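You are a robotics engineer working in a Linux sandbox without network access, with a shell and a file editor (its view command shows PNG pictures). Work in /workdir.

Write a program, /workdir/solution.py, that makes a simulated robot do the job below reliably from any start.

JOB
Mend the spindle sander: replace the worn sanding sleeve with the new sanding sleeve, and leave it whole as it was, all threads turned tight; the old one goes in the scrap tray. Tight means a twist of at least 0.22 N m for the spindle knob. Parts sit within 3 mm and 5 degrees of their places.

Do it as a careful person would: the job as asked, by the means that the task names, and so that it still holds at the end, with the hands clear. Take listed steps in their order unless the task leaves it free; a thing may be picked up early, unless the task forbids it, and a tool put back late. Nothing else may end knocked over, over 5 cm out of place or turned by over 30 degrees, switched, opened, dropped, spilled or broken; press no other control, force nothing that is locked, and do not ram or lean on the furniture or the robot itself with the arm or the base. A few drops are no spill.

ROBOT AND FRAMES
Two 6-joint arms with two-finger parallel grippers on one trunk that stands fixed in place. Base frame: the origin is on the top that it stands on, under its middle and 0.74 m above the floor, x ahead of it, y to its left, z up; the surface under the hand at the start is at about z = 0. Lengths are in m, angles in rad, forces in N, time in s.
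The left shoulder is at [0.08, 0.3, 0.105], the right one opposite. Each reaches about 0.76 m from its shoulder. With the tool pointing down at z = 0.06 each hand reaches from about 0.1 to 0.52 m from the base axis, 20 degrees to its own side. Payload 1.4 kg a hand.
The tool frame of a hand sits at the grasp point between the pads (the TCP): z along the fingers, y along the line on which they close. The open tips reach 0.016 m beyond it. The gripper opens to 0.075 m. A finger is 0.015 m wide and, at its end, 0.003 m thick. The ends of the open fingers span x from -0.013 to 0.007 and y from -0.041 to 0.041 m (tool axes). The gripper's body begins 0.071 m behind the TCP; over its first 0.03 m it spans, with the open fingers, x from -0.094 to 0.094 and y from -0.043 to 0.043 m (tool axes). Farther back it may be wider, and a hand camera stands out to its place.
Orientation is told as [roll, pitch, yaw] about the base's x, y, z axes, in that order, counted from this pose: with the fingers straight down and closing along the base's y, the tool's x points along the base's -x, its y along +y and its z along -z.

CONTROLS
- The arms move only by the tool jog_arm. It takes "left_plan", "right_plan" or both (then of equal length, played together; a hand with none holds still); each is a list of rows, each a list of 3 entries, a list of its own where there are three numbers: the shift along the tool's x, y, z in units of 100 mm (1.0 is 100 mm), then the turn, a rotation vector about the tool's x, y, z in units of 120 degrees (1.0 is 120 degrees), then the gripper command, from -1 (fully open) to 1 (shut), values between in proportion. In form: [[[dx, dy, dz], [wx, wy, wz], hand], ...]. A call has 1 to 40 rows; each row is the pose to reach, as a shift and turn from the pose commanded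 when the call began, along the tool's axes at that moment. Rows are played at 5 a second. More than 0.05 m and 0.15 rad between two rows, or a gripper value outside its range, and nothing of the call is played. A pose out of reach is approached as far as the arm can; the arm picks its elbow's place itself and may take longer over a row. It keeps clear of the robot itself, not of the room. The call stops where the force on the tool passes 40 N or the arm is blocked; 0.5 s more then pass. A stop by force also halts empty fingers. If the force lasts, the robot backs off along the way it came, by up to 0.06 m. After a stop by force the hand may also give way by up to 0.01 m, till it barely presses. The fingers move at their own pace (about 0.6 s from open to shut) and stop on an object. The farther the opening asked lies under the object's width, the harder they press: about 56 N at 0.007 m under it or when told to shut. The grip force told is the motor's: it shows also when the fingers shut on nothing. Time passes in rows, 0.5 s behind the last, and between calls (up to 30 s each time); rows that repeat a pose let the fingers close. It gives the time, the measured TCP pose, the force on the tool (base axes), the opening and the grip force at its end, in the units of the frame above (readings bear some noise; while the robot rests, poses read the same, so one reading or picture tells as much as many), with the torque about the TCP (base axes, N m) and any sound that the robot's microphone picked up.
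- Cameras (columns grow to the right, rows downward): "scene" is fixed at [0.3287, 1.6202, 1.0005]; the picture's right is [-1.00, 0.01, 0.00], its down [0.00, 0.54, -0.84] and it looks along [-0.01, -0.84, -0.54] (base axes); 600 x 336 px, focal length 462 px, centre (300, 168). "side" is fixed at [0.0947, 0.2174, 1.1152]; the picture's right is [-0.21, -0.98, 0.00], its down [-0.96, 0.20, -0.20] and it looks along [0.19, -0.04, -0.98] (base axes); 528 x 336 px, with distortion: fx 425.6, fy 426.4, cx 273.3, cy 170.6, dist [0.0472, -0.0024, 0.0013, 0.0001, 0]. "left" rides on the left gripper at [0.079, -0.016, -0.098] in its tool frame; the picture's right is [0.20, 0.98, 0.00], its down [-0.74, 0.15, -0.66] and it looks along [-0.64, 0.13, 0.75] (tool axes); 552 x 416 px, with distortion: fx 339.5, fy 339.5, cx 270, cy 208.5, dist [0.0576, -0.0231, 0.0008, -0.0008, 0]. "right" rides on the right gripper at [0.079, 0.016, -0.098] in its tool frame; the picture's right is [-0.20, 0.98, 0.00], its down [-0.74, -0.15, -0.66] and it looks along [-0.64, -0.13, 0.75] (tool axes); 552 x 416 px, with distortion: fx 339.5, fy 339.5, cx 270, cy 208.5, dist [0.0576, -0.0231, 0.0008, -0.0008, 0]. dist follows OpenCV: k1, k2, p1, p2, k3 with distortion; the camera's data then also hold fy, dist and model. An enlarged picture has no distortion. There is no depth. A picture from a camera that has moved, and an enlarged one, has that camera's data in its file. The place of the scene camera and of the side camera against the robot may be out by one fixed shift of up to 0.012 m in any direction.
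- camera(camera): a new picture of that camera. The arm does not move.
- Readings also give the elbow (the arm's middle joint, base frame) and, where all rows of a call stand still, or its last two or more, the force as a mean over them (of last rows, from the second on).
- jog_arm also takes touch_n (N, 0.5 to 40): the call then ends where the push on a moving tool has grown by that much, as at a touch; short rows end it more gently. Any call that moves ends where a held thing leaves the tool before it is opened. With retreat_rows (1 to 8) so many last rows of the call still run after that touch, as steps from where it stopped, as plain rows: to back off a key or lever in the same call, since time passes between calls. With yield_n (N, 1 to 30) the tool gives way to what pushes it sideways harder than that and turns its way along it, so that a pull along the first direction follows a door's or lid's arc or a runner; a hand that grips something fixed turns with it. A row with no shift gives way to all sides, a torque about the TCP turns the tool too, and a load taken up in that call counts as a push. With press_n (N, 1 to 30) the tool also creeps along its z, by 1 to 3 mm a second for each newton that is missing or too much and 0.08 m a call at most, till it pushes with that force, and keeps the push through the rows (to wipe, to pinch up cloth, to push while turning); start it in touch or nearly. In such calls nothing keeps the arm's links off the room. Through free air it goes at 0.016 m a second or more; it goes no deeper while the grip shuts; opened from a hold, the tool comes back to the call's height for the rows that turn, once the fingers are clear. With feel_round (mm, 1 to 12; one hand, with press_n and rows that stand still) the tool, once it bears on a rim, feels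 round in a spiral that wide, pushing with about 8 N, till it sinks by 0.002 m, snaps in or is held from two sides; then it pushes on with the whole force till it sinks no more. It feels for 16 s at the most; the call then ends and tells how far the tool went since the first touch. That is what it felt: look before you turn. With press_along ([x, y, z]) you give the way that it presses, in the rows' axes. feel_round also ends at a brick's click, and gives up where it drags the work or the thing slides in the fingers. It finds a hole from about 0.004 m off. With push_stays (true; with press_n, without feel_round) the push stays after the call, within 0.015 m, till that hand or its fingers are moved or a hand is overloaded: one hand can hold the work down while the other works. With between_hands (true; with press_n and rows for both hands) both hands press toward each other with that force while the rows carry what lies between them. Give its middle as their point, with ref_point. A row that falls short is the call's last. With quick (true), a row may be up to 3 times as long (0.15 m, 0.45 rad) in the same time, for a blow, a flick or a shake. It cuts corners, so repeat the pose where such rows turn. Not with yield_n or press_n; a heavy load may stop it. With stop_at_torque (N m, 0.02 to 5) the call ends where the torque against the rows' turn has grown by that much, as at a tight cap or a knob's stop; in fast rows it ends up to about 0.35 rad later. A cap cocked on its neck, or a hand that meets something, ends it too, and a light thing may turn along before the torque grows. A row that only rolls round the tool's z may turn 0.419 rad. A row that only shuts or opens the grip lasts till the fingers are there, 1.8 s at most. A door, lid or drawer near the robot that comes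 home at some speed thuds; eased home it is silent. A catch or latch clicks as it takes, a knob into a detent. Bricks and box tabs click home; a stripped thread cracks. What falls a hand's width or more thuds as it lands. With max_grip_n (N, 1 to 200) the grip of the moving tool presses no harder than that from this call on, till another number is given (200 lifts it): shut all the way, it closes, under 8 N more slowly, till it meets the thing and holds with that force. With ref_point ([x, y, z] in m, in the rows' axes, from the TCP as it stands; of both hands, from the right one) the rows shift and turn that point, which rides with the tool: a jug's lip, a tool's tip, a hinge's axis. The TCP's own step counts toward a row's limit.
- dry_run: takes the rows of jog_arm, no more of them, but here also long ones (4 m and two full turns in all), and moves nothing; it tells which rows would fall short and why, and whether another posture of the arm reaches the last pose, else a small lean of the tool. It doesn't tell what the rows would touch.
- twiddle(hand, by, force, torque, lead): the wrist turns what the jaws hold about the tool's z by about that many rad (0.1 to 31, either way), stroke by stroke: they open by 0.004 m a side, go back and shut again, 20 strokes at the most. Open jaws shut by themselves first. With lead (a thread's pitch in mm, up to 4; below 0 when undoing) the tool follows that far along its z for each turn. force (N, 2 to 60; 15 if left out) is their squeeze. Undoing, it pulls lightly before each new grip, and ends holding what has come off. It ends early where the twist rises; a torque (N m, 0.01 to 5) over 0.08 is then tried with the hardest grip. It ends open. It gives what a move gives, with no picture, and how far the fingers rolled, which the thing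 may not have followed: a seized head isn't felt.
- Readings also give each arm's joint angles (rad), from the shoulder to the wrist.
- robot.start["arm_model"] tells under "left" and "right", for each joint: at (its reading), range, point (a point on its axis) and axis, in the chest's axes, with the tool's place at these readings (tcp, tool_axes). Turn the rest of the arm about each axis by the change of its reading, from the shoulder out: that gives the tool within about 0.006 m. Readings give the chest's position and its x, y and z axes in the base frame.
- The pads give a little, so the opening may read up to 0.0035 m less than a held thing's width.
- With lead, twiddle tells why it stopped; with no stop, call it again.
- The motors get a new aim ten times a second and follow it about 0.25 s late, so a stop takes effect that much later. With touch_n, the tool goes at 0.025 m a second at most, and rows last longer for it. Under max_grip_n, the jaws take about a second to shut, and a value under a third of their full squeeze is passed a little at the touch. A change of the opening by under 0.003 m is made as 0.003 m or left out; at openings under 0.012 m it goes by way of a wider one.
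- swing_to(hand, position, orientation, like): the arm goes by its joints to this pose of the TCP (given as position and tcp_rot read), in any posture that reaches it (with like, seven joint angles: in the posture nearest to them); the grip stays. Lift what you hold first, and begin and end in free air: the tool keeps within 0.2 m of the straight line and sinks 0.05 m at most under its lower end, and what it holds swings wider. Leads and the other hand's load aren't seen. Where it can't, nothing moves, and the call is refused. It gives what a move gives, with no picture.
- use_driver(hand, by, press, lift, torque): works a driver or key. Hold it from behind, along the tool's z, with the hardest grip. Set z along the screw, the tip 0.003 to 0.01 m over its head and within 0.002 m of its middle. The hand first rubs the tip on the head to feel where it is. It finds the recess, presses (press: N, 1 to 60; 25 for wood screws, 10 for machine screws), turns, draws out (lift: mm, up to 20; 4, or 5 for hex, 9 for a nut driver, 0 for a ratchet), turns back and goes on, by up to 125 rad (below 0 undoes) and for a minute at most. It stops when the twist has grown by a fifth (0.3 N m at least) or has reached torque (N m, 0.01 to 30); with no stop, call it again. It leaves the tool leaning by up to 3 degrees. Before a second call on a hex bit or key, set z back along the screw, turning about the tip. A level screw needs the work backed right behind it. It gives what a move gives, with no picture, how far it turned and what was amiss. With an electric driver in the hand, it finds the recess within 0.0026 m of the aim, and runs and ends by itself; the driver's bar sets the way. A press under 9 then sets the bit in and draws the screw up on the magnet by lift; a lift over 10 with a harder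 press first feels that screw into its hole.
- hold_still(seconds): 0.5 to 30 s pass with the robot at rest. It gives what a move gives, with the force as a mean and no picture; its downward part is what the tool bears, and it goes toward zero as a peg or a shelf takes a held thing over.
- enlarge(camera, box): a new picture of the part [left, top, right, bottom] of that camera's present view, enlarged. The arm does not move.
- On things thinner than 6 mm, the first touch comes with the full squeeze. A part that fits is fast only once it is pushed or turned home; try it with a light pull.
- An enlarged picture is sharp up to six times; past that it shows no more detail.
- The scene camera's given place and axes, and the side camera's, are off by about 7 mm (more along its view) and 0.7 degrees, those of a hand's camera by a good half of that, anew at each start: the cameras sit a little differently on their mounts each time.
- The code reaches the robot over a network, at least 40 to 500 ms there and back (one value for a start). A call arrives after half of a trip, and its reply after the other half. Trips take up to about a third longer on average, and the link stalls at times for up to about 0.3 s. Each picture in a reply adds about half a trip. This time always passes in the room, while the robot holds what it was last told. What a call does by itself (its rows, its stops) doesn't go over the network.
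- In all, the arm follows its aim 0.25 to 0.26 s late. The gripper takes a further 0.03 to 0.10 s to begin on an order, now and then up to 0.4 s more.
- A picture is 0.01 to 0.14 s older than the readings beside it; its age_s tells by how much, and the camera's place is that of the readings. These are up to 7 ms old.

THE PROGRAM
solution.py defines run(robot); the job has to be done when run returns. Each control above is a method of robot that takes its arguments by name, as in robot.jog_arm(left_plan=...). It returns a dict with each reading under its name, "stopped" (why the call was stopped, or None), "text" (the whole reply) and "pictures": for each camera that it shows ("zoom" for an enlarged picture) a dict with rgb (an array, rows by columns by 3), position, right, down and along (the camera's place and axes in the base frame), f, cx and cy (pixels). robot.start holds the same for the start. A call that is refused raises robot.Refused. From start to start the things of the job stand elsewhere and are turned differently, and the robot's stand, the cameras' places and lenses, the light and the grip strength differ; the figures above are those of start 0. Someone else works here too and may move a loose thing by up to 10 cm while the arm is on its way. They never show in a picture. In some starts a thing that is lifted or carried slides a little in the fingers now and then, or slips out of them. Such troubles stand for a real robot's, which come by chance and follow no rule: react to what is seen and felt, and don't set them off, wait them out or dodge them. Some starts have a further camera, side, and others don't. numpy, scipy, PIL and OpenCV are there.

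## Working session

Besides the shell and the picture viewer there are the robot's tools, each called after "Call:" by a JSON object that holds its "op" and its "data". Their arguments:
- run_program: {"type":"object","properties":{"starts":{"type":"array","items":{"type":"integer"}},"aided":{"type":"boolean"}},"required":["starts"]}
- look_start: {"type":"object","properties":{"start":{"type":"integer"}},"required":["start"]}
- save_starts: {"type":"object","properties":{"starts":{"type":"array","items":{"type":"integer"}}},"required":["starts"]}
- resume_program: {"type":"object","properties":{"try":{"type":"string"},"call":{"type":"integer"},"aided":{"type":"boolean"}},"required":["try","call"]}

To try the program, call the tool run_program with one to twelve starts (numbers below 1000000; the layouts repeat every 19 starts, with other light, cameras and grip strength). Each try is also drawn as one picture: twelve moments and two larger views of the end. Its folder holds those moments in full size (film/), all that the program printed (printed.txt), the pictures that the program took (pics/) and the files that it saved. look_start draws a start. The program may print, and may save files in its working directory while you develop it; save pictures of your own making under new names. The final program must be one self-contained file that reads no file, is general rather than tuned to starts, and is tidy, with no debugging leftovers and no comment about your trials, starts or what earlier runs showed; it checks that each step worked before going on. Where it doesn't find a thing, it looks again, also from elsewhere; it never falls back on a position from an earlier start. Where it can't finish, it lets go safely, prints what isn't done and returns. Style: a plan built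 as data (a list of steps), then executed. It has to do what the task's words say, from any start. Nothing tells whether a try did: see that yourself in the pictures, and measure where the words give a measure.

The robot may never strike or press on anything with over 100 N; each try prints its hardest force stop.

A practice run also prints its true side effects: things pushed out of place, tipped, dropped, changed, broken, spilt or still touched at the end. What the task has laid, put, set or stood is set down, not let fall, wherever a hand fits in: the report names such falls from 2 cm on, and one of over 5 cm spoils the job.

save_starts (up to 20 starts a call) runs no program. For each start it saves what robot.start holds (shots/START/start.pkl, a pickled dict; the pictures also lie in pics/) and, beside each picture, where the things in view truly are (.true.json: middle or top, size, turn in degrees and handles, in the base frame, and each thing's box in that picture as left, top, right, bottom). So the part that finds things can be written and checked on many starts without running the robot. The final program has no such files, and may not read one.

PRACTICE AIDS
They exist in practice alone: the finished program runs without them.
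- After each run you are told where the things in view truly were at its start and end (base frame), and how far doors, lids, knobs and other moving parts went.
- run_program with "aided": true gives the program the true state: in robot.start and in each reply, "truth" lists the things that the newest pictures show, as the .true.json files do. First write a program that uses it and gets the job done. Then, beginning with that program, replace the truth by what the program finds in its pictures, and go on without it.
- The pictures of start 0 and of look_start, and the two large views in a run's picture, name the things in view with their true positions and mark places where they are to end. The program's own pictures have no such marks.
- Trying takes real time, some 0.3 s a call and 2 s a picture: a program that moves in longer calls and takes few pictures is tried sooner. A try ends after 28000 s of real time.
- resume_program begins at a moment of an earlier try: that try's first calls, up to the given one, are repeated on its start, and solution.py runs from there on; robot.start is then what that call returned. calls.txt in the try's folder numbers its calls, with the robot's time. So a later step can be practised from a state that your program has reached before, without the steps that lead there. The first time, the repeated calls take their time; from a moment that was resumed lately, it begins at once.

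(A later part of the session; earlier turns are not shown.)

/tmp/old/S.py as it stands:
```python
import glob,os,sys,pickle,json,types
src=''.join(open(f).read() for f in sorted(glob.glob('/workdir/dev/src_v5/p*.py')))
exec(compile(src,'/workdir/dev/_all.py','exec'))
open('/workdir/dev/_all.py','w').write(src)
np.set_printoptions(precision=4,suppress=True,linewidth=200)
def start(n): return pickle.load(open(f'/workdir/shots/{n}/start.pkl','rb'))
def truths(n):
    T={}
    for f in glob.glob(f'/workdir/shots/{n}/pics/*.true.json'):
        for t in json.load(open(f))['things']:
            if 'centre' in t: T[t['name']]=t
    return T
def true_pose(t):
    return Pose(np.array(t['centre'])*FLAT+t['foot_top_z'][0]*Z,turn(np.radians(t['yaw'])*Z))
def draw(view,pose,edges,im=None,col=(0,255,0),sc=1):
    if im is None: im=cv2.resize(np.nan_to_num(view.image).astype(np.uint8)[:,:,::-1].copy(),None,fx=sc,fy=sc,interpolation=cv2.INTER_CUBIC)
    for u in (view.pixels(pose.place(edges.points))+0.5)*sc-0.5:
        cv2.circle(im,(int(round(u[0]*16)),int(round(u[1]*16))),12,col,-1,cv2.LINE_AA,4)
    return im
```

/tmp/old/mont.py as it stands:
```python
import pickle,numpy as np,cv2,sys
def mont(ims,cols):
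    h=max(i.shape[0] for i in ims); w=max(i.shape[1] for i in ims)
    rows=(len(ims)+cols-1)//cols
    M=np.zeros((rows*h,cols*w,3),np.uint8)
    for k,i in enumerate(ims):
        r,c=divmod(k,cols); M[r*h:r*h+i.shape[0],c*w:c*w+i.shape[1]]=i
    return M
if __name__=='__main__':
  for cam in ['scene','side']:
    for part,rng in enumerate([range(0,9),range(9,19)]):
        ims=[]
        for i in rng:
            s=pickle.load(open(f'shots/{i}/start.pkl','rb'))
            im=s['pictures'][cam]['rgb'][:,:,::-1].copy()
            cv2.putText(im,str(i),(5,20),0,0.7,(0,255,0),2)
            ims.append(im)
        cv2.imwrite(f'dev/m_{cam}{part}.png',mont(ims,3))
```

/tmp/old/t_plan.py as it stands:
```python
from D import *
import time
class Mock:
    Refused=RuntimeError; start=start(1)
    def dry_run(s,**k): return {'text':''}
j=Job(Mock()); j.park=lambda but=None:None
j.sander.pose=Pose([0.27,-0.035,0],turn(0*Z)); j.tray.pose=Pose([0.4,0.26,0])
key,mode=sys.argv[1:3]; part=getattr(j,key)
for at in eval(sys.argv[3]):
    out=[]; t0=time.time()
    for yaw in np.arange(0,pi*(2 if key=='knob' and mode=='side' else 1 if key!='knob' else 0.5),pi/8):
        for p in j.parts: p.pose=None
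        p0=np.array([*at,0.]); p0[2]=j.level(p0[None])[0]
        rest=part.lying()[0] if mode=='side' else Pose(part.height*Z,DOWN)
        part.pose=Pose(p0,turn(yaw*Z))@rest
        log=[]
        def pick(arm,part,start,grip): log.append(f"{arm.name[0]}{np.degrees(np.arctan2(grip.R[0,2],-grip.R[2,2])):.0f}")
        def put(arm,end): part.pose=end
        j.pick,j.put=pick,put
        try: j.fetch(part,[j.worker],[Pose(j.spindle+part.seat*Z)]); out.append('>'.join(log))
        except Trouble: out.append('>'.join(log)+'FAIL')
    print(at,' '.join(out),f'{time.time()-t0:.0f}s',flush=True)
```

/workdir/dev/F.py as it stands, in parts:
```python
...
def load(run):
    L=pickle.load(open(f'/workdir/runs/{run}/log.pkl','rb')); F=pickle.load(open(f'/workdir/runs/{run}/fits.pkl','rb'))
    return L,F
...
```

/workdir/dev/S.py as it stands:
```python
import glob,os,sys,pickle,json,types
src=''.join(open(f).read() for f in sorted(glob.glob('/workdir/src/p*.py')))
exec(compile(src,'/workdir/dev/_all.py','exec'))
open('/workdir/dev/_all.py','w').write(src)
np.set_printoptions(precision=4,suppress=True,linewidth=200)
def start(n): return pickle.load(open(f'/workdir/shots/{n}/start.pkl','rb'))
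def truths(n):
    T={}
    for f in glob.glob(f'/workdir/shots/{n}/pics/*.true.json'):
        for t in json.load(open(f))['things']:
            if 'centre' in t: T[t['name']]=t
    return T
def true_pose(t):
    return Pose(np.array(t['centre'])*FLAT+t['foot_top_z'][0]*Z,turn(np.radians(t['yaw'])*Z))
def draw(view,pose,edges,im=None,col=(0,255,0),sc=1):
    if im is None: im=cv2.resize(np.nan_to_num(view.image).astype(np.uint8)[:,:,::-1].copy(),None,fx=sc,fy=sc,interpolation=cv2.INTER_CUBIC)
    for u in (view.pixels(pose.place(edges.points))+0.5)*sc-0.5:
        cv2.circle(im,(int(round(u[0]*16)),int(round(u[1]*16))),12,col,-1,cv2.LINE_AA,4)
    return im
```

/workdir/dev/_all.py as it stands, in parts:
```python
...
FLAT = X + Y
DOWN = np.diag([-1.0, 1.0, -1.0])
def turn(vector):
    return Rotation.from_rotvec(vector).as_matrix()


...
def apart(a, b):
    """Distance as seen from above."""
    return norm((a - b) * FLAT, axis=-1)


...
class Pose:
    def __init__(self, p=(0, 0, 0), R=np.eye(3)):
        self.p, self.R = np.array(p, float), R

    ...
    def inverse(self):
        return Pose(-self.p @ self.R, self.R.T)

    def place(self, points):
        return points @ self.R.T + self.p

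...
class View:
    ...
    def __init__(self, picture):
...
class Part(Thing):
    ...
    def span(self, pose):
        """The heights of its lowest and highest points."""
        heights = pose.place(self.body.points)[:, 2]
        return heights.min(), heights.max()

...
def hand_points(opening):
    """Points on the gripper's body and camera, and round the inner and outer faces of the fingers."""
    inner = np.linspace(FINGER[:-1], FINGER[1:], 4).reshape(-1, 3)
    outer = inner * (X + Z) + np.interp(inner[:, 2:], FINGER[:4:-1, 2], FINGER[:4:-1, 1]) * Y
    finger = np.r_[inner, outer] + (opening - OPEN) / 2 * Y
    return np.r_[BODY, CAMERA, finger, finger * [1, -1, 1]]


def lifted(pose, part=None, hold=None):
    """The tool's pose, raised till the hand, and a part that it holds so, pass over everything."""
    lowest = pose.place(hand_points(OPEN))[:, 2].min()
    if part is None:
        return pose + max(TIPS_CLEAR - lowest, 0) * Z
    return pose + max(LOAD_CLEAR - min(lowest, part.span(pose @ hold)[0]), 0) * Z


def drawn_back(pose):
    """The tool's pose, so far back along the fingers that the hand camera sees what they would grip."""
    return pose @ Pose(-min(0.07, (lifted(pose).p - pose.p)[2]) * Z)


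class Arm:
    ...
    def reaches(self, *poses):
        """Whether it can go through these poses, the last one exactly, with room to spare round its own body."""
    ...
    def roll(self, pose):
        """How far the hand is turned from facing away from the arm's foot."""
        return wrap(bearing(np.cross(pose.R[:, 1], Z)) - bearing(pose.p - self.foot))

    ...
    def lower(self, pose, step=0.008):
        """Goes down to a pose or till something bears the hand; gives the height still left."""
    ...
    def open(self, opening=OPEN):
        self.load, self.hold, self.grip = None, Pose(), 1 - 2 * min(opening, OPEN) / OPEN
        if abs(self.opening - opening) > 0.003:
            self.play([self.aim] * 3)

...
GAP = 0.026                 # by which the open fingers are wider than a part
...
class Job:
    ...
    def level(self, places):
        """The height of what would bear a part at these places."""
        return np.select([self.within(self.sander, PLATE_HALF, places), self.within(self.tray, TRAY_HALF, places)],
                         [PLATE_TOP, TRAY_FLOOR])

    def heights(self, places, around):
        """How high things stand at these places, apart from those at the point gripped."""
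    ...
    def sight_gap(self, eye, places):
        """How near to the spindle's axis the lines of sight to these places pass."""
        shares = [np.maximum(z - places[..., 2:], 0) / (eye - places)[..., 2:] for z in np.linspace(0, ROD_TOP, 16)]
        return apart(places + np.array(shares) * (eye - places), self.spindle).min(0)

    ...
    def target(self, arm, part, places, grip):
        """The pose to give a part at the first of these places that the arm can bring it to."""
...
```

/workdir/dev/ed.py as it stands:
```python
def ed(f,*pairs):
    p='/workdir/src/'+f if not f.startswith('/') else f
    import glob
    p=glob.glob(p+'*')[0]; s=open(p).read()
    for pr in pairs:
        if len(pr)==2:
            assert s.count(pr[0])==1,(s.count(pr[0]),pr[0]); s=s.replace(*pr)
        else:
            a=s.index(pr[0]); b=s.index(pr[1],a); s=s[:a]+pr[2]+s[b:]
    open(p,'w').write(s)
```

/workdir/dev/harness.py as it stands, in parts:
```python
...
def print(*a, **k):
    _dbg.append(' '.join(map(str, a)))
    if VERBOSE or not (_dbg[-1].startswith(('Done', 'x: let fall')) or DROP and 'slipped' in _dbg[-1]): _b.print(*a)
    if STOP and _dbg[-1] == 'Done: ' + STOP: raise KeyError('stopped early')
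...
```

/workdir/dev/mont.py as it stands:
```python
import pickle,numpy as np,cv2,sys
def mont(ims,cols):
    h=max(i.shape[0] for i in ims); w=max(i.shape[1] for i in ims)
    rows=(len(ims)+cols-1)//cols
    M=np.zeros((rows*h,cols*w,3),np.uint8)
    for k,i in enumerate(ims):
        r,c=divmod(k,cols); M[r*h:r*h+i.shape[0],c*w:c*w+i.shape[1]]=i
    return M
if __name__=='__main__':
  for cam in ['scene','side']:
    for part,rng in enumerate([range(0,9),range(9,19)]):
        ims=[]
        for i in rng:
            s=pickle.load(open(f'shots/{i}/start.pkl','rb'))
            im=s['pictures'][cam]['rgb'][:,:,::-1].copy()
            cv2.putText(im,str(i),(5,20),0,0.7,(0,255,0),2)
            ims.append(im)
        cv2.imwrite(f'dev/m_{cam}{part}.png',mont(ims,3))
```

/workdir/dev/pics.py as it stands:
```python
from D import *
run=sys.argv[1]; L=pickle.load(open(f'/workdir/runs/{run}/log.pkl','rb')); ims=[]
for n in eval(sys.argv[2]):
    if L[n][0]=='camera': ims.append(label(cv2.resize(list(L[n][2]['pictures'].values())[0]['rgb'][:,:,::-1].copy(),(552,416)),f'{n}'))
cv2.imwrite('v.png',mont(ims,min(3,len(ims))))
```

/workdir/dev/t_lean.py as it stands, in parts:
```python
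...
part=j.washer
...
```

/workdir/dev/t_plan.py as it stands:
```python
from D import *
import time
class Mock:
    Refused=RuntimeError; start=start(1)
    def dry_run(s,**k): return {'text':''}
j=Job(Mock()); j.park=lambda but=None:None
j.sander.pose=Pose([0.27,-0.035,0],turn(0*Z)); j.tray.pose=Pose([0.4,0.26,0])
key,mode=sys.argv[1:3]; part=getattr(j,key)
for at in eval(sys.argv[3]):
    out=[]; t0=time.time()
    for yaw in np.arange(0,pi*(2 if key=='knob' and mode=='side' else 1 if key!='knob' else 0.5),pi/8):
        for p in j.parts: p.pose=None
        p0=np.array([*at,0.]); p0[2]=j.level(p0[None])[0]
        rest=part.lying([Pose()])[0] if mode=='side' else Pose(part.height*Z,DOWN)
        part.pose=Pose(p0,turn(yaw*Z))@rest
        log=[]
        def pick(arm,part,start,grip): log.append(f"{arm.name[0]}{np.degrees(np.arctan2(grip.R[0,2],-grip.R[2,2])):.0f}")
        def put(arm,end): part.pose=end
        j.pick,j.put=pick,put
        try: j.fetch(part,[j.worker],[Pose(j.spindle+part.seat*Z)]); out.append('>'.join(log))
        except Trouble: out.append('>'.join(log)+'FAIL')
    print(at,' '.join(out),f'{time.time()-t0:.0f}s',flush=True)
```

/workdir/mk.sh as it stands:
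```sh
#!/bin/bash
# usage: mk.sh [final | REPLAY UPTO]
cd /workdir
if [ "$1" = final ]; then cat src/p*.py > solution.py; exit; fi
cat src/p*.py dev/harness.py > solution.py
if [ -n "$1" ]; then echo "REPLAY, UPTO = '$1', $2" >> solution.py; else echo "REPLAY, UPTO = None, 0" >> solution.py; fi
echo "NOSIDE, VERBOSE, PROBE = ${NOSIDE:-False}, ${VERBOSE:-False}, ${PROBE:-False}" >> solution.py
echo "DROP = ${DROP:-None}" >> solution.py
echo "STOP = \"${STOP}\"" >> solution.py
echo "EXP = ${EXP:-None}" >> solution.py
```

```bash
cd /workdir/dev; python - <<'E'
from D import *
for run,lo,hi,a in (('047_start2007',718,727,'right'),('047_start2007',985,993,'right'),('044_start2007',452,463,'left')):
    L=pickle.load(open(f'/workdir/runs/{run}/log.pkl','rb')); print(run)
    for n in range(lo,hi+1):
        r=L[n][2]; t=[t for t in r.get('truth',[]) if ('tray' if a=='right' else 'leaflet') in t['name'] and 'centre' in t]
        if a+'_position' in r: print(' ',n,L[n][0],list(L[n][1])[:1],r[a+'_position'],np.degrees(r[a+'_tcp_rot']).round(),r[a+'_wrist_force'],r[a+'_gripper_width'],t and t[0]['centre'])
        else: print(' ',n,L[n][0],t and t[0]['centre'])
print([t for t in L[0][2]['truth'] if 'leaflet' in t['name']])
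E
```

```text
047_start2007
  718 jog_arm ['right_plan'] [0.241, -0.0901, 0.0511] [ -1.  26. 135.] [0.4, -0.2, 0.4] 0.0447 [0.245, 0.064, 0.02]
  719 jog_arm ['right_plan'] [0.2406, -0.0912, 0.0467] [ -1.  26. 136.] [-0.8, 0.7, -0.2] 0.0447 [0.245, 0.064, 0.02]
  720 jog_arm ['right_plan'] [0.2404, -0.0908, 0.0432] [ -1.  26. 136.] [-0.4, 0.6, -1.5] 0.0447 [0.245, 0.064, 0.02]
  721 jog_arm ['right_plan'] [0.2409, -0.0912, 0.0418] [ -1.  26. 136.] [-0.2, 0.4, 1.6] 0.0447 [0.245, 0.064, 0.02]
  722 jog_arm ['right_plan'] [0.2421, -0.0916, 0.041] [ -1.  27. 136.] [-0.1, 0.2, 3.7] 0.0447 [0.245, 0.064, 0.02]
  723 jog_arm ['right_plan'] [0.2416, -0.0918, 0.0415] [ -1.  27. 136.] [0.5, -0.1, -0.2] 0.0447 [0.245, 0.064, 0.02]
  724 jog_arm ['right_plan'] [0.241, -0.0941, 0.0427] [ -0.  27. 136.] [-0.5, -1.1, -0.8] 0.0707 [0.248, 0.069, 0.02]
  725 jog_arm ['right_plan'] [0.2209, -0.0719, 0.1034] [ -0.  27. 136.] [-0.4, -0.7, -0.5] 0.0707 [0.248, 0.069, 0.02]
  726 camera [0.248, 0.069, 0.02]
  727 dry_run [0.248, 0.069, 0.02]
047_start2007
  985 jog_arm ['right_plan'] [0.2421, -0.0908, 0.0512] [  0.  29. 138.] [-0.8, -0.1, 0.2] 0.0449 [0.248, 0.069, 0.02]
  986 jog_arm ['right_plan'] [0.2423, -0.0911, 0.0479] [  0.  29. 138.] [-0.2, 3.4, 0.6] 0.0449 [0.248, 0.069, 0.02]
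  987 jog_arm ['right_plan'] [0.2423, -0.0912, 0.0441] [  0.  29. 138.] [-1.2, -1.2, 2.6] 0.0449 [0.248, 0.069, 0.02]
  988 jog_arm ['right_plan'] [0.2422, -0.091, 0.0439] [  0.  29. 138.] [-0.9, 0.3, 4.4] 0.0449 [0.248, 0.069, 0.02]
  989 jog_arm ['right_plan'] [0.2421, -0.0911, 0.0444] [  0.  29. 138.] [-0.1, 0.9, 0.1] 0.0449 [0.248, 0.069, 0.02]
  990 jog_arm ['right_plan'] [0.2419, -0.0934, 0.046] [  1.  29. 138.] [-0.5, 0.3, 0.9] 0.0707 [0.255, 0.076, 0.02]
  991 jog_arm ['right_plan'] [0.2223, -0.072, 0.1046] [  1.  29. 138.] [0.3, -1.4, -1.1] 0.0709 [0.255, 0.076, 0.02]
  992 camera [0.255, 0.076, 0.02]
  993 dry_run [0.255, 0.076, 0.02]
044_start2007
  452 dry_run [0.548, 0.155, 0.133]
  453 jog_arm ['right_plan'] [0.237, 0.3743, 0.1579] [-1. -3. 25.] [0.3, -0.4, -0.9] 0.075 [0.548, 0.155, 0.133]
  454 camera [0.548, 0.155, 0.133]
  455 jog_arm ['right_plan'] [0.237, 0.3743, 0.1579] [-1. -3. 25.] [-0.3, -0.6, -0.5] 0.075 [0.548, 0.155, 0.133]
  456 dry_run [0.548, 0.155, 0.133]
  457 jog_arm ['left_plan'] [0.3686, 0.3281, 0.1526] [ -3. -30.  48.] [-5.0, 1.9, -1.5] 0.075 [0.55, 0.154, 0.133]
  458 camera [0.55, 0.154, 0.133]
  459 dry_run [0.55, 0.154, 0.133]
  460 jog_arm ['left_plan'] [0.3619, 0.2197, 0.1493] [ -4. -28.  69.] [-1.8, 0.8, -1.9] 0.075 [0.56, 0.138, 0.133]
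  461 camera [0.56, 0.138, 0.133]
  462 dry_run [0.56, 0.138, 0.133]
  463 jog_arm ['left_plan'] [0.2242, 0.0943, 0.151] [ -1. -17. -50.] [1.6, -1.8, 2.1] 0.075 [0.56, 0.138, 0.133]
[{'name': 'spindle sander leaflet', 'centre': [0.548, 0.155, 0.133], 'size': [0.42, 0.193, 0.265], 'yaw': -50.0, 'tilt': 0, 'foot_top_z': [0.0, 0.265]}]
```

```bash
cd /workdir/dev; ls ../runs/042_start3013; python - <<'E'
from D import *
for n in range(19):
    T=truths(n); t=T.get('spindle sander leaflet')
    if not t: print(n,'none'); continue
    P=Pose(np.array(t['centre'])*FLAT,turn(np.radians(t['yaw'])*Z)); line=P.place(np.linspace(-0.21,0.21,43)[:,None]*X)
    m=start(n)['arm_model']
    print(n,t['centre'],t['yaw'],t['size'],[round(apart(line,np.array(m[a]['point'][0])).min(),3) for a in ('left','right')], [k for k in T if 'leaflet' in k or 'sheet' in k])
E
```

```text
calls.txt
film
film.png
pics
printed.txt
solution.py
0 [0.668, 0.226, 0.133] -99.0 [0.42, 0.193, 0.265] [np.float64(0.612), np.float64(0.657)] ['spindle sander leaflet']
1 [0.669, -0.039, 0.133] -84.0 [0.42, 0.193, 0.265] [np.float64(0.601), np.float64(0.633)] ['spindle sander leaflet']
2 [0.632, -0.112, 0.133] -104.0 [0.42, 0.193, 0.265] [np.float64(0.657), np.float64(0.521)] ['spindle sander leaflet']
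3 [0.696, 0.041, 0.133] -90.0 [0.42, 0.193, 0.265] [np.float64(0.638), np.float64(0.649)] ['spindle sander leaflet']
4 [0.617, 0.12, 0.133] -69.0 [0.42, 0.193, 0.265] [np.float64(0.482), np.float64(0.671)] ['spindle sander leaflet']
5 [0.644, -0.033, 0.133] -89.0 [0.42, 0.193, 0.265] [np.float64(0.593), np.float64(0.59)] ['spindle sander leaflet']
6 [0.687, -0.256, 0.133] -89.0 [0.42, 0.193, 0.265] [np.float64(0.713), np.float64(0.628)] ['spindle sander leaflet']
7 [0.664, 0.174, 0.133] -97.0 [0.42, 0.193, 0.265] [np.float64(0.615), np.float64(0.636)] ['spindle sander leaflet']
8 [0.675, 0.019, 0.133] -86.0 [0.42, 0.193, 0.265] [np.float64(0.605), np.float64(0.639)] ['spindle sander leaflet']
9 [0.663, 0.059, 0.133] -99.0 [0.42, 0.193, 0.265] [np.float64(0.633), np.float64(0.59)] ['spindle sander leaflet']
10 [0.691, -0.019, 0.133] -93.0 [0.42, 0.193, 0.265] [np.float64(0.651), np.float64(0.624)] ['spindle sander leaflet']
11 [0.638, 0.266, 0.133] -91.0 [0.42, 0.193, 0.265] [np.float64(0.579), np.float64(0.676)] ['spindle sander leaflet']
12 [0.548, 0.155, 0.133] -50.0 [0.42, 0.193, 0.265] [np.float64(0.353), np.float64(0.666)] ['spindle sander leaflet']
13 [0.677, 0.072, 0.133] -89.0 [0.42, 0.193, 0.265] [np.float64(0.614), np.float64(0.641)] ['spindle sander leaflet']
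14 [0.661, -0.002, 0.133] -78.0 [0.42, 0.193, 0.265] [np.float64(0.566), np.float64(0.65)] ['spindle sander leaflet']
15 [0.596, -0.134, 0.133] -72.0 [0.42, 0.193, 0.265] [np.float64(0.526), np.float64(0.561)] ['spindle sander leaflet']
16 [0.646, 0.012, 0.133] -85.0 [0.42, 0.193, 0.265] [np.float64(0.573), np.float64(0.613)] ['spindle sander leaflet']
17 [0.647, -0.073, 0.133] -92.0 [0.42, 0.193, 0.265] [np.float64(0.616), np.float64(0.58)] ['spindle sander leaflet']
18 [0.607, -0.083, 0.133] -79.0 [0.42, 0.193, 0.265] [np.float64(0.537), np.float64(0.578)] ['spindle sander leaflet']
```

```bash
cd /workdir/dev; python - <<'E'
from D import *
for run,lo,hi,a in (('047_start2003',826,833,'left'),('047_start2003',911,916,'left')):
    L=pickle.load(open(f'/workdir/runs/{run}/log.pkl','rb')); print(run)
    for n in range(lo,hi+1):
        r=L[n][2]
        if a+'_position' in r:
            R=Rotation.from_euler('xyz',r['left_tcp_rot']).as_matrix()@DOWN
            print(' ',n,L[n][0],r[a+'_position'],np.degrees(r[a+'_tcp_rot']).round(),r[a+'_wrist_force'],r[a+'_torque'],r[a+'_gripper_width'],'cam',(R@[0.079,-0.016,-0.098]).round(3))
E
ls ../runs/047_start2003/film; python pics.py 047_start2003 "range(821,826)"
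```

```text
047_start2003
  826 jog_arm [0.2961, -0.0035, 0.094] [-8. 52. 53.] [0.3, 0.2, 1.0] [0.02, 0.03, 0.0] 0.0718 cam [0.02  0.023 0.123]
  827 jog_arm [0.2965, -0.0024, 0.0852] [-8. 52. 53.] [-0.2, 1.1, 0.6] [0.02, 0.03, 0.0] 0.0718 cam [0.02  0.023 0.123]
  828 jog_arm [0.2968, -0.0031, 0.0777] [-8. 52. 53.] [0.2, 0.1, 1.4] [0.03, 0.02, 0.0] 0.0718 cam [0.02  0.023 0.123]
  829 jog_arm [0.2974, -0.0026, 0.069] [-8. 52. 53.] [1.7, -0.8, 1.1] [0.05, 0.05, 0.04] 0.0718 cam [0.02  0.023 0.123]
  830 jog_arm [0.2965, -0.0032, 0.062] [-8. 52. 53.] [0.4, -0.1, 0.7] [0.01, 0.04, -0.03] 0.0718 cam [0.02  0.023 0.123]
  831 jog_arm [0.2972, -0.0035, 0.0609] [-8. 52. 53.] [-0.8, 0.4, 5.2] [0.62, -0.18, -0.05] 0.0718 cam [0.02  0.023 0.123]
  832 jog_arm [0.2954, -0.0025, 0.148] [-7. 53. 54.] [0.0, -1.2, -0.8] [0.01, 0.0, 0.02] 0.0718 cam [0.021 0.023 0.123]
  833 jog_arm [0.2954, -0.0024, 0.1476] [-7. 52. 54.] [0.0, -0.1, -1.4] [-0.06, -0.01, -0.02] 0.0747 cam [0.021 0.022 0.123]
047_start2003
  911 jog_arm [0.2967, -0.0024, 0.0862] [-8. 52. 53.] [0.0, 0.1, 0.1] [0.04, 0.01, 0.01] 0.0718 cam [0.02  0.023 0.123]
  912 jog_arm [0.2969, -0.0027, 0.0784] [-8. 52. 53.] [0.2, 0.4, -0.8] [0.05, -0.02, -0.03] 0.0718 cam [0.02  0.023 0.123]
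  913 jog_arm [0.2956, -0.0018, 0.0702] [-8. 52. 53.] [0.4, 0.1, 0.3] [0.03, 0.0, 0.0] 0.0718 cam [0.02  0.023 0.123]
  914 jog_arm [0.2961, -0.0022, 0.0626] [-8. 53. 53.] [0.0, 0.0, 0.1] [0.01, 0.03, 0.01] 0.0718 cam [0.02  0.023 0.123]
  915 jog_arm [0.297, -0.0024, 0.061] [-8. 53. 53.] [-0.7, 1.4, 5.3] [0.6, -0.16, -0.01] 0.0718 cam [0.02  0.023 0.123]
  916 jog_arm [0.297, -0.0036, 0.1488] [-7. 53. 54.] [-3.7, 1.3, -1.8] [0.01, -0.05, -0.03] 0.0718 cam [0.021 0.023 0.123]
00_0s.png
01_47s.png
02_80s.png
03_138s.png
04_218s.png
05_343s.png
06_541s.png
07_708s.png
08_872s.png
09_1021s.png
10_1271s.png
11_1581s.png
```

View /workdir/runs/047_start2003/film.png

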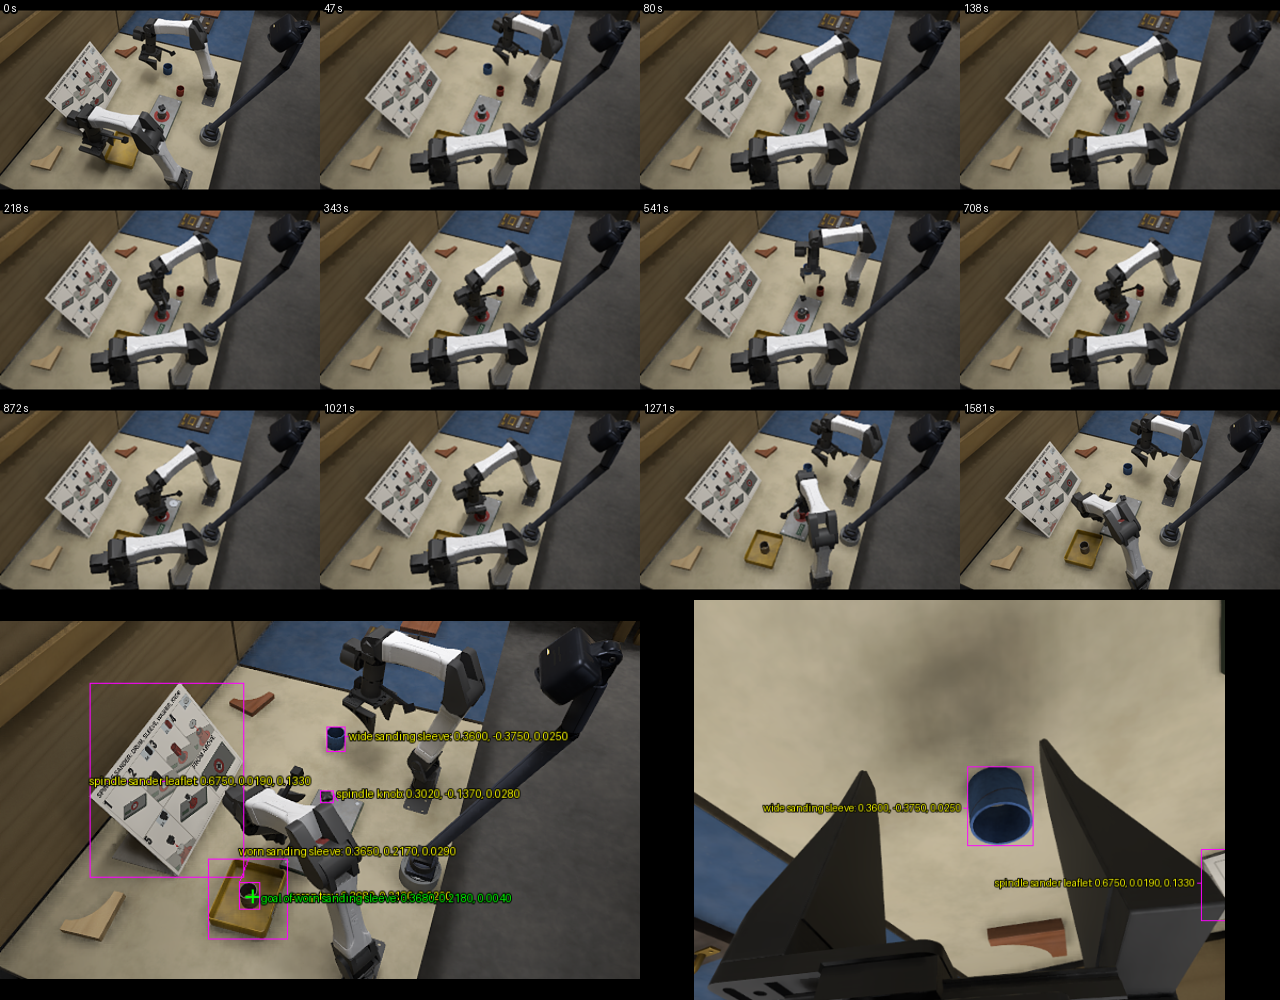

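```bash
cd /workdir/dev; export OPENBLAS_NUM_THREADS=1; python - <<'E'
from ed import ed
ed('p3',('''    def fit(self, view, pose, spread):
        """Tries all turns''','''    def __init__(self, *traits):
        super().__init__(*traits)
        self.grips = [self.grip(*hold) for hold in self.holds]

    def fit(self, view, pose, spread):
        """Tries all turns'''))
ed('p5',
('''    def handiest(self, arm, part, poses, grip, roll, leeway=0.0):''','''    def target(''',
'''    def has_room(self, part, pose, tool, leeway):
        """Whether the hand, opened for a part in that pose, is clear of everything; its tips have some leeway."""
        middle, points = part.middle(pose), hand_points(part.width + GAP)
        hand, sunk = tool.place(points), max(self.level(middle[None])[0] - part.span(pose)[0], 0)
        return np.all(hand[:, 2] + sunk + leeway * (points[:, 2] > -0.02) > self.heights(hand, middle) - 0.005)

    def handiest(self, arm, part, poses, grip, roll, leeway=0.0):
        """Of the part's poses at which the arm can see it, grip it so and lift it, the one nearest that roll."""
        for pose in sorted(poses, key=lambda pose: abs(arm.roll(pose @ grip) - roll)):
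            tool, middle = pose @ grip, part.middle(pose)
            if tool.R[2, 2] > -0.5 or abs(tool.R[2, 1]) > 0.13 or abs(arm.roll(tool)) > 2.2:
                continue
            back = drawn_back(tool)
            if (self.sight_gap((back @ arm.mount).p, middle) > min(0.025, apart(middle, self.spindle) - 0.002)
                    and all(self.has_room(part, pose, at, leeway) for at in (tool, back))
                    and arm.reaches(lifted(back), back, lifted(tool, part, grip.inverse()), tool)):
                return pose
        return None

'''),
('''            for hold in part.holds:
                grip = part.grip(*hold)
''','''            for grip in part.grips:
'''),
('''        if arm.lower(start @ grip) > 0.006:
''','''        if arm.lower(start @ grip) > 0.006:
            part.grips.sort(key=lambda other: other is grip)        # next time, other grips come first
'''))
E
python t_lean.py "[((0.27,-0.035),0)]"; P="[(0.2,0.15),(0.35,-0.2),(0.3,0.06),(0.42,-0.3)]"; python t_plan.py knob side "$P"; python t_plan.py new side "$P"; cd ..; awk 'length>120' src/*.py
```

```text
(0.27, -0.035) 1.55 0:FAIL 30:l74[f0.7 g25](32) 60:l40[f1.0 g25](0) 90:l40[f1.0 g25](0) 120:l40[f1.0 g25](0) 150:l40[f1.0 g25](0) 180:r40[f0.9 g25](0) 210:r40[f0.9 g25](0) 240:r40[f0.9 g25](0) 270:r40[f0.9 g25](0) 300:r40[f0.9 g25](0) 330:r74[f0.6 g25](32) 2s
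(0.27, -0.035) 1.4 0:FAIL 30:l57[f0.9 g28](14) 60:l40[f1.0 g28](0) 90:l23[f1.0 g28](0) 120:l40[f1.0 g28](0) 150:r40[f0.9 g28](0) 180:r23[f0.7 g28] 210:r23[f1.0 g28] 240:r40[f0.9 g28](0) 270:r23[f1.0 g28] 300:r40[f0.9 g28](0) 330:r57[f0.8 g28](14) 2s
(0.27, -0.035) 1.2 0:l90[f0.4 g33](49) 30:l57[f0.9 g33](14) 60:l23[f0.7 g33](0) 90:l-11[f1.0 g33](0) 120:l23[f1.0 g33](0) 150:r40[f0.9 g33](0) 180:r-11[f1.0 g33] 210:r-11[f1.0 g33] 240:r23[f1.0 g33] 270:r-11[f1.0 g33] 300:r23[f1.0 g33] 330:r57[f0.8 g33](14) 2s
(0.2, 0.15) r134>r90>r46>r0 r134>r90>r46>r0 r134>r90>r46>r0 l46>r0 l-46>r0 l-46>r0 l-46>r0 l-46>r0 r46>r0 r-46>r0 r-46>r0 r-46>r0 l90>r90>r-46>r0 l90>r90>r-46>r0 r90>r-46>r0 l90>r90>r-46>r0 5s
(0.35, -0.2) r90>r-46>r0 r134>r90>r46>r0 r90>r-46>r0 r90>r-46>r0 r90>r-46>r0 r90>r-46>r0 r90>r-46>r0 r90>r-46>r0 r90>r-46>r0 r90>r-46>r0 r-46>r0 r-46>r0 r46>r0 r90>r-46>r0 r90>r-46>r0 r90>r-46>r0 4s
(0.3, 0.06) r134>r90>r46>r0 r134>r90>r46>r0 r90>r-46>r0 r90>r-46>r0 l90>l-46>r0 l-46>r0 l-46>r0 r46>r0 r46>r0 r-46>r0 r90>r-46>r0 r90>r-46>r0 l90>r90>r-46>r0 r-46>r0 r46>r0 r90>r-46>r0 5s
(0.42, -0.3) r90>r-46>r0 r90>r-46>r0 r90>r-46>r0 r90>r-46>r0 r90>r-46>r0 r46>r0 r-46>r0 r-46>r0 r-46>r0 r-46>r0 r-46>r0 r46>r0 r90>r-46>r0 r90>r-46>r0 r90>r-46>r0 r90>r-46>r0 4s
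(0.2, 0.15) r52 r-43 r-43 r-43 l-43>r0 l-43>r0 l-43>r0 l-43>r0 1s
(0.35, -0.2) r90>r-43 FAIL r-43 r-43 r52 r90>r-43 r90>r-43 r90>r-43 2s
(0.3, 0.06) r52 r-43 l52>r0 l-43>r0 l-43>r0 r-43 r52 r52 1s
(0.42, -0.3) r-43 r-43 r-43 r52 r90>r-43 r52 r-43 r-43 1s
```

```bash
cd /workdir; DROP="dict(all=['kno<','new>'],others=[['wor<'],['kno>'],['wor<','kno>']],seed=7,attempts=5)" ./mk.sh
```

```text
(no output)
```

Call:
{"op": "run_program", "data": {"starts": [100,101,102,103,104,107], "aided": true}}

```text
start 100: the program ran to its end; ended at 948 s after 577 calls; force stops 0; side effects: none; picture: runs/048_start100/film.png
truly, at the start (base frame, m): new sanding sleeve middle [0.083, -0.132, 0.025], turned -116.0 degrees; spindle washer middle [0.27, -0.035, 0.061], turned -90.0 degrees; spindle knob middle [0.27, -0.035, 0.077], turned -90.0 degrees; worn sanding sleeve middle [0.27, -0.035, 0.033], turned -90.0 degrees; scrap tray top [0.454, 0.224, 0.004], turned -92.0 degrees; wide sanding sleeve middle [0.36, -0.375, 0.025], turned -90.0 degrees; scrap tray middle [0.454, 0.224, 0.02], turned -92.0 degrees; maple shelf bracket middle [0.698, 0.383, 0.01], turned -82.0 degrees; cherry shelf bracket middle [0.694, -0.465, 0.01], turned -104.0 degrees; spindle sander leaflet middle [0.644, -0.033, 0.133], turned -89.0 degrees
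truly, at the end (base frame, m): new sanding sleeve middle [0.27, -0.034, 0.033], turned -177.0 degrees; spindle washer middle [0.271, -0.035, 0.06], turned -107.0 degrees; spindle knob middle [0.27, -0.035, 0.076], turned 179.0 degrees; worn sanding sleeve middle [0.45, 0.221, 0.029], turned -10.0 degrees; scrap tray top [0.454, 0.224, 0.004], turned -92.0 degrees; wide sanding sleeve middle [0.36, -0.375, 0.025], turned -90.0 degrees; scrap tray middle [0.454, 0.224, 0.02], turned -92.0 degrees
drops ['kno<', 'new>', 'wor<', 'kno>']
      SOUND 295 heard: thud
The knob bears 0.66 N m.
calls 578 pictures 87 cpu 46

start 101: the program ran to its end; ended at 412 s after 192 calls; force stops 0; side effects: none; picture: runs/048_start101/film.png
truly, at the start (base frame, m): new sanding sleeve middle [0.283, -0.355, 0.025], turned -75.0 degrees; spindle washer middle [0.27, -0.135, 0.061], turned -90.0 degrees; spindle knob middle [0.27, -0.135, 0.077], turned -90.0 degrees; worn sanding sleeve middle [0.27, -0.135, 0.033], turned -90.0 degrees; scrap tray top [0.214, 0.207, 0.004], turned -77.0 degrees; wide sanding sleeve middle [0.36, -0.475, 0.025], turned -90.0 degrees; scrap tray middle [0.214, 0.207, 0.02], turned -77.0 degrees; spindle sander leaflet middle [0.687, -0.256, 0.133], turned -89.0 degrees; maple shelf bracket middle [0.698, 0.283, 0.01], turned -82.0 degrees; cherry shelf bracket middle [0.694, -0.565, 0.01], turned -104.0 degrees
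truly, at the end (base frame, m): new sanding sleeve middle [0.283, -0.355, 0.025], turned -75.0 degrees; spindle washer middle [0.27, -0.135, 0.061], turned -90.0 degrees; spindle knob middle [0.285, -0.19, 0.028], turned 29.0 degrees; worn sanding sleeve middle [0.27, -0.135, 0.033], turned -90.0 degrees; scrap tray top [0.214, 0.207, 0.004], turned -77.0 degrees; scrap tray middle [0.214, 0.207, 0.02], turned -77.0 degrees; wide sanding sleeve middle [0.36, -0.475, 0.025], turned -90.0 degrees
drops ['kno<', 'new>', 'wor<', 'kno>']
lay the knob aside: no arm can bring the knob to its place
lay the knob aside: no arm can bring the knob to its place
lay the knob aside: no arm can bring the knob to its place
lay the knob aside: no arm can bring the knob to its place
Not done: lay the knob aside; lay the washer aside; put the worn sleeve in the scrap tray; put the new sleeve on the drum; put the washer back; put the knob back; tighten the knob; take the hands away
calls 193 pictures 41 cpu 21

start 102: the program ran to its end; ended at 1523 s after 1383 calls; force stops 0; side effects: none; picture: runs/048_start102/film.png
truly, at the start (base frame, m): new sanding sleeve middle [0.25, -0.136, 0.025], turned -152.0 degrees; spindle washer middle [0.27, 0.165, 0.061], turned -90.0 degrees; spindle knob middle [0.27, 0.165, 0.077], turned -90.0 degrees; worn sanding sleeve middle [0.27, 0.165, 0.033], turned -90.0 degrees; scrap tray top [0.39, 0.397, 0.004], turned -115.0 degrees; scrap tray middle [0.39, 0.397, 0.02], turned -115.0 degrees; wide sanding sleeve middle [0.36, -0.175, 0.025], turned -90.0 degrees; spindle sander leaflet middle [0.664, 0.174, 0.133], turned -97.0 degrees; cherry shelf bracket middle [0.694, -0.265, 0.01], turned -104.0 degrees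; maple shelf bracket middle [0.698, 0.583, 0.01], turned -82.0 degrees
truly, at the end (base frame, m): new sanding sleeve middle [0.27, 0.166, 0.033], turned -54.0 degrees; spindle washer middle [0.27, 0.164, 0.061], turned -69.0 degrees; spindle knob middle [0.238, 0.065, 0.028], turned -76.0 degrees; worn sanding sleeve middle [0.385, 0.396, 0.029], turned -46.0 degrees; scrap tray top [0.39, 0.397, 0.004], turned -115.0 degrees; wide sanding sleeve middle [0.36, -0.175, 0.025], turned -90.0 degrees; scrap tray middle [0.39, 0.397, 0.02], turned -115.0 degrees; pull backplate middle [0.309, -0.75, 0.026], turned -90.0 degrees; spindle sander leaflet middle [0.664, 0.174, 0.133], turned -97.0 degrees; hardware board middle [0.335, -0.75, 0.014], turned -90.0 degrees
drops ['kno<', 'new>', 'kno>']
      SOUND 253 heard: thud
put the knob back: no arm can bring the knob to its place
put the knob back: no arm can bring the knob to its place
put the knob back: no arm can bring the knob to its place
put the knob back: no arm can bring the knob to its place
Not done: put the knob back; tighten the knob; take the hands away
calls 1384 pictures 164 cpu 64

start 103: the program ran to its end; ended at 1113 s after 639 calls; force stops 0; side effects: none; picture: runs/048_start103/film.png
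truly, at the start (base frame, m): new sanding sleeve middle [0.231, -0.229, 0.025], turned 23.0 degrees; spindle washer middle [0.27, -0.035, 0.061], turned -90.0 degrees; spindle knob middle [0.27, -0.035, 0.077], turned -90.0 degrees; worn sanding sleeve middle [0.27, -0.035, 0.033], turned -90.0 degrees; scrap tray top [0.368, 0.218, 0.004], turned -84.0 degrees; wide sanding sleeve middle [0.36, -0.375, 0.025], turned -90.0 degrees; scrap tray middle [0.368, 0.218, 0.02], turned -84.0 degrees; maple shelf bracket middle [0.698, 0.383, 0.01], turned -82.0 degrees; cherry shelf bracket middle [0.694, -0.465, 0.01], turned -104.0 degrees; spindle sander leaflet middle [0.675, 0.019, 0.133], turned -86.0 degrees
truly, at the end (base frame, m): new sanding sleeve middle [0.271, -0.035, 0.033], turned 56.0 degrees; spindle washer middle [0.269, -0.035, 0.06], turned -101.0 degrees; spindle knob middle [0.27, -0.035, 0.076], turned 49.0 degrees; worn sanding sleeve middle [0.364, 0.218, 0.029], turned -50.0 degrees; scrap tray top [0.368, 0.218, 0.004], turned -84.0 degrees; wide sanding sleeve middle [0.36, -0.375, 0.025], turned -90.0 degrees; scrap tray middle [0.368, 0.218, 0.02], turned -84.0 degrees
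drops ['kno<', 'new>', 'wor<', 'kno>']
The knob bears 0.73 N m.
calls 640 pictures 98 cpu 51

start 104: the program ran to its end; ended at 473 s after 254 calls; force stops 0; side effects: none; picture: runs/048_start104/film.png
truly, at the start (base frame, m): new sanding sleeve middle [0.251, -0.268, 0.025], turned 44.0 degrees; spindle washer middle [0.27, -0.035, 0.061], turned -90.0 degrees; spindle knob middle [0.27, -0.035, 0.077], turned -90.0 degrees; worn sanding sleeve middle [0.27, -0.035, 0.033], turned -90.0 degrees; scrap tray top [0.3, 0.275, 0.004], turned -124.0 degrees; wide sanding sleeve middle [0.36, -0.375, 0.025], turned -90.0 degrees; scrap tray middle [0.3, 0.275, 0.02], turned -124.0 degrees; maple shelf bracket middle [0.698, 0.383, 0.01], turned -82.0 degrees; cherry shelf bracket middle [0.694, -0.465, 0.01], turned -104.0 degrees; spindle sander leaflet middle [0.663, 0.059, 0.133], turned -99.0 degrees
truly, at the end (base frame, m): new sanding sleeve middle [0.251, -0.268, 0.025], turned 44.0 degrees; spindle washer middle [0.27, -0.035, 0.061], turned -99.0 degrees; spindle knob middle [0.283, -0.077, 0.028], turned -116.0 degrees; worn sanding sleeve middle [0.27, -0.035, 0.033], turned -90.0 degrees; scrap tray top [0.3, 0.275, 0.004], turned -124.0 degrees; scrap tray middle [0.3, 0.275, 0.02], turned -124.0 degrees; wide sanding sleeve middle [0.36, -0.375, 0.025], turned -90.0 degrees; spindle sander leaflet middle [0.663, 0.059, 0.133], turned -99.0 degrees
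drops ['kno<', 'new>', 'kno>']
lay the knob aside: the fingers missed the knob
lay the knob aside: the fingers missed the knob
lay the knob aside: the fingers missed the knob
lay the knob aside: the fingers missed the knob
Not done: lay the knob aside; lay the washer aside; put the worn sleeve in the scrap tray; put the new sleeve on the drum; put the washer back; put the knob back; tighten the knob; take the hands away
calls 255 pictures 48 cpu 27

start 107: the program ran to its end; ended at 1497 s after 682 calls; force stops 0; side effects: none; picture: runs/048_start107/film.png
truly, at the start (base frame, m): new sanding sleeve middle [0.43, -0.135, 0.025], turned -46.0 degrees; spindle washer middle [0.286, -0.187, 0.061], turned -45.0 degrees; spindle knob middle [0.286, -0.187, 0.077], turned -45.0 degrees; worn sanding sleeve middle [0.286, -0.187, 0.033], turned -45.0 degrees; scrap tray top [0.245, 0.064, 0.004], turned -77.0 degrees; maple shelf bracket middle [0.294, 0.41, 0.01], turned -37.0 degrees; wide sanding sleeve middle [0.59, -0.364, 0.025], turned -45.0 degrees; scrap tray middle [0.245, 0.064, 0.02], turned -77.0 degrees; spindle sander leaflet middle [0.548, 0.155, 0.133], turned -50.0 degrees
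truly, at the end (base frame, m): new sanding sleeve middle [0.286, -0.188, 0.033], turned -37.0 degrees; spindle washer middle [0.286, -0.187, 0.061], turned -58.0 degrees; spindle knob middle [0.09, -0.418, 0.014], turned 70.0 degrees; worn sanding sleeve middle [0.257, 0.034, 0.029], turned -23.0 degrees; scrap tray top [0.245, 0.064, 0.004], turned -77.0 degrees; maple shelf bracket middle [0.294, 0.41, 0.01], turned -37.0 degrees; scrap tray middle [0.245, 0.064, 0.02], turned -77.0 degrees; spindle sander leaflet middle [0.548, 0.155, 0.133], turned -50.0 degrees; wide sanding sleeve middle [0.59, -0.364, 0.025], turned -45.0 degrees
drops ['kno<', 'new>', 'wor<']
lay the knob aside: the knob is nowhere to be seen
lay the knob aside: the knob is nowhere to be seen
put the knob back: no arm can bring the knob to its place
put the knob back: no arm can bring the knob to its place
put the knob back: no arm can bring the knob to its place
put the knob back: no arm can bring the knob to its place
put the knob back: no arm can bring the knob to its place
Not done: put the knob back; tighten the knob; take the hands away
calls 683 pictures 145 cpu 575
```

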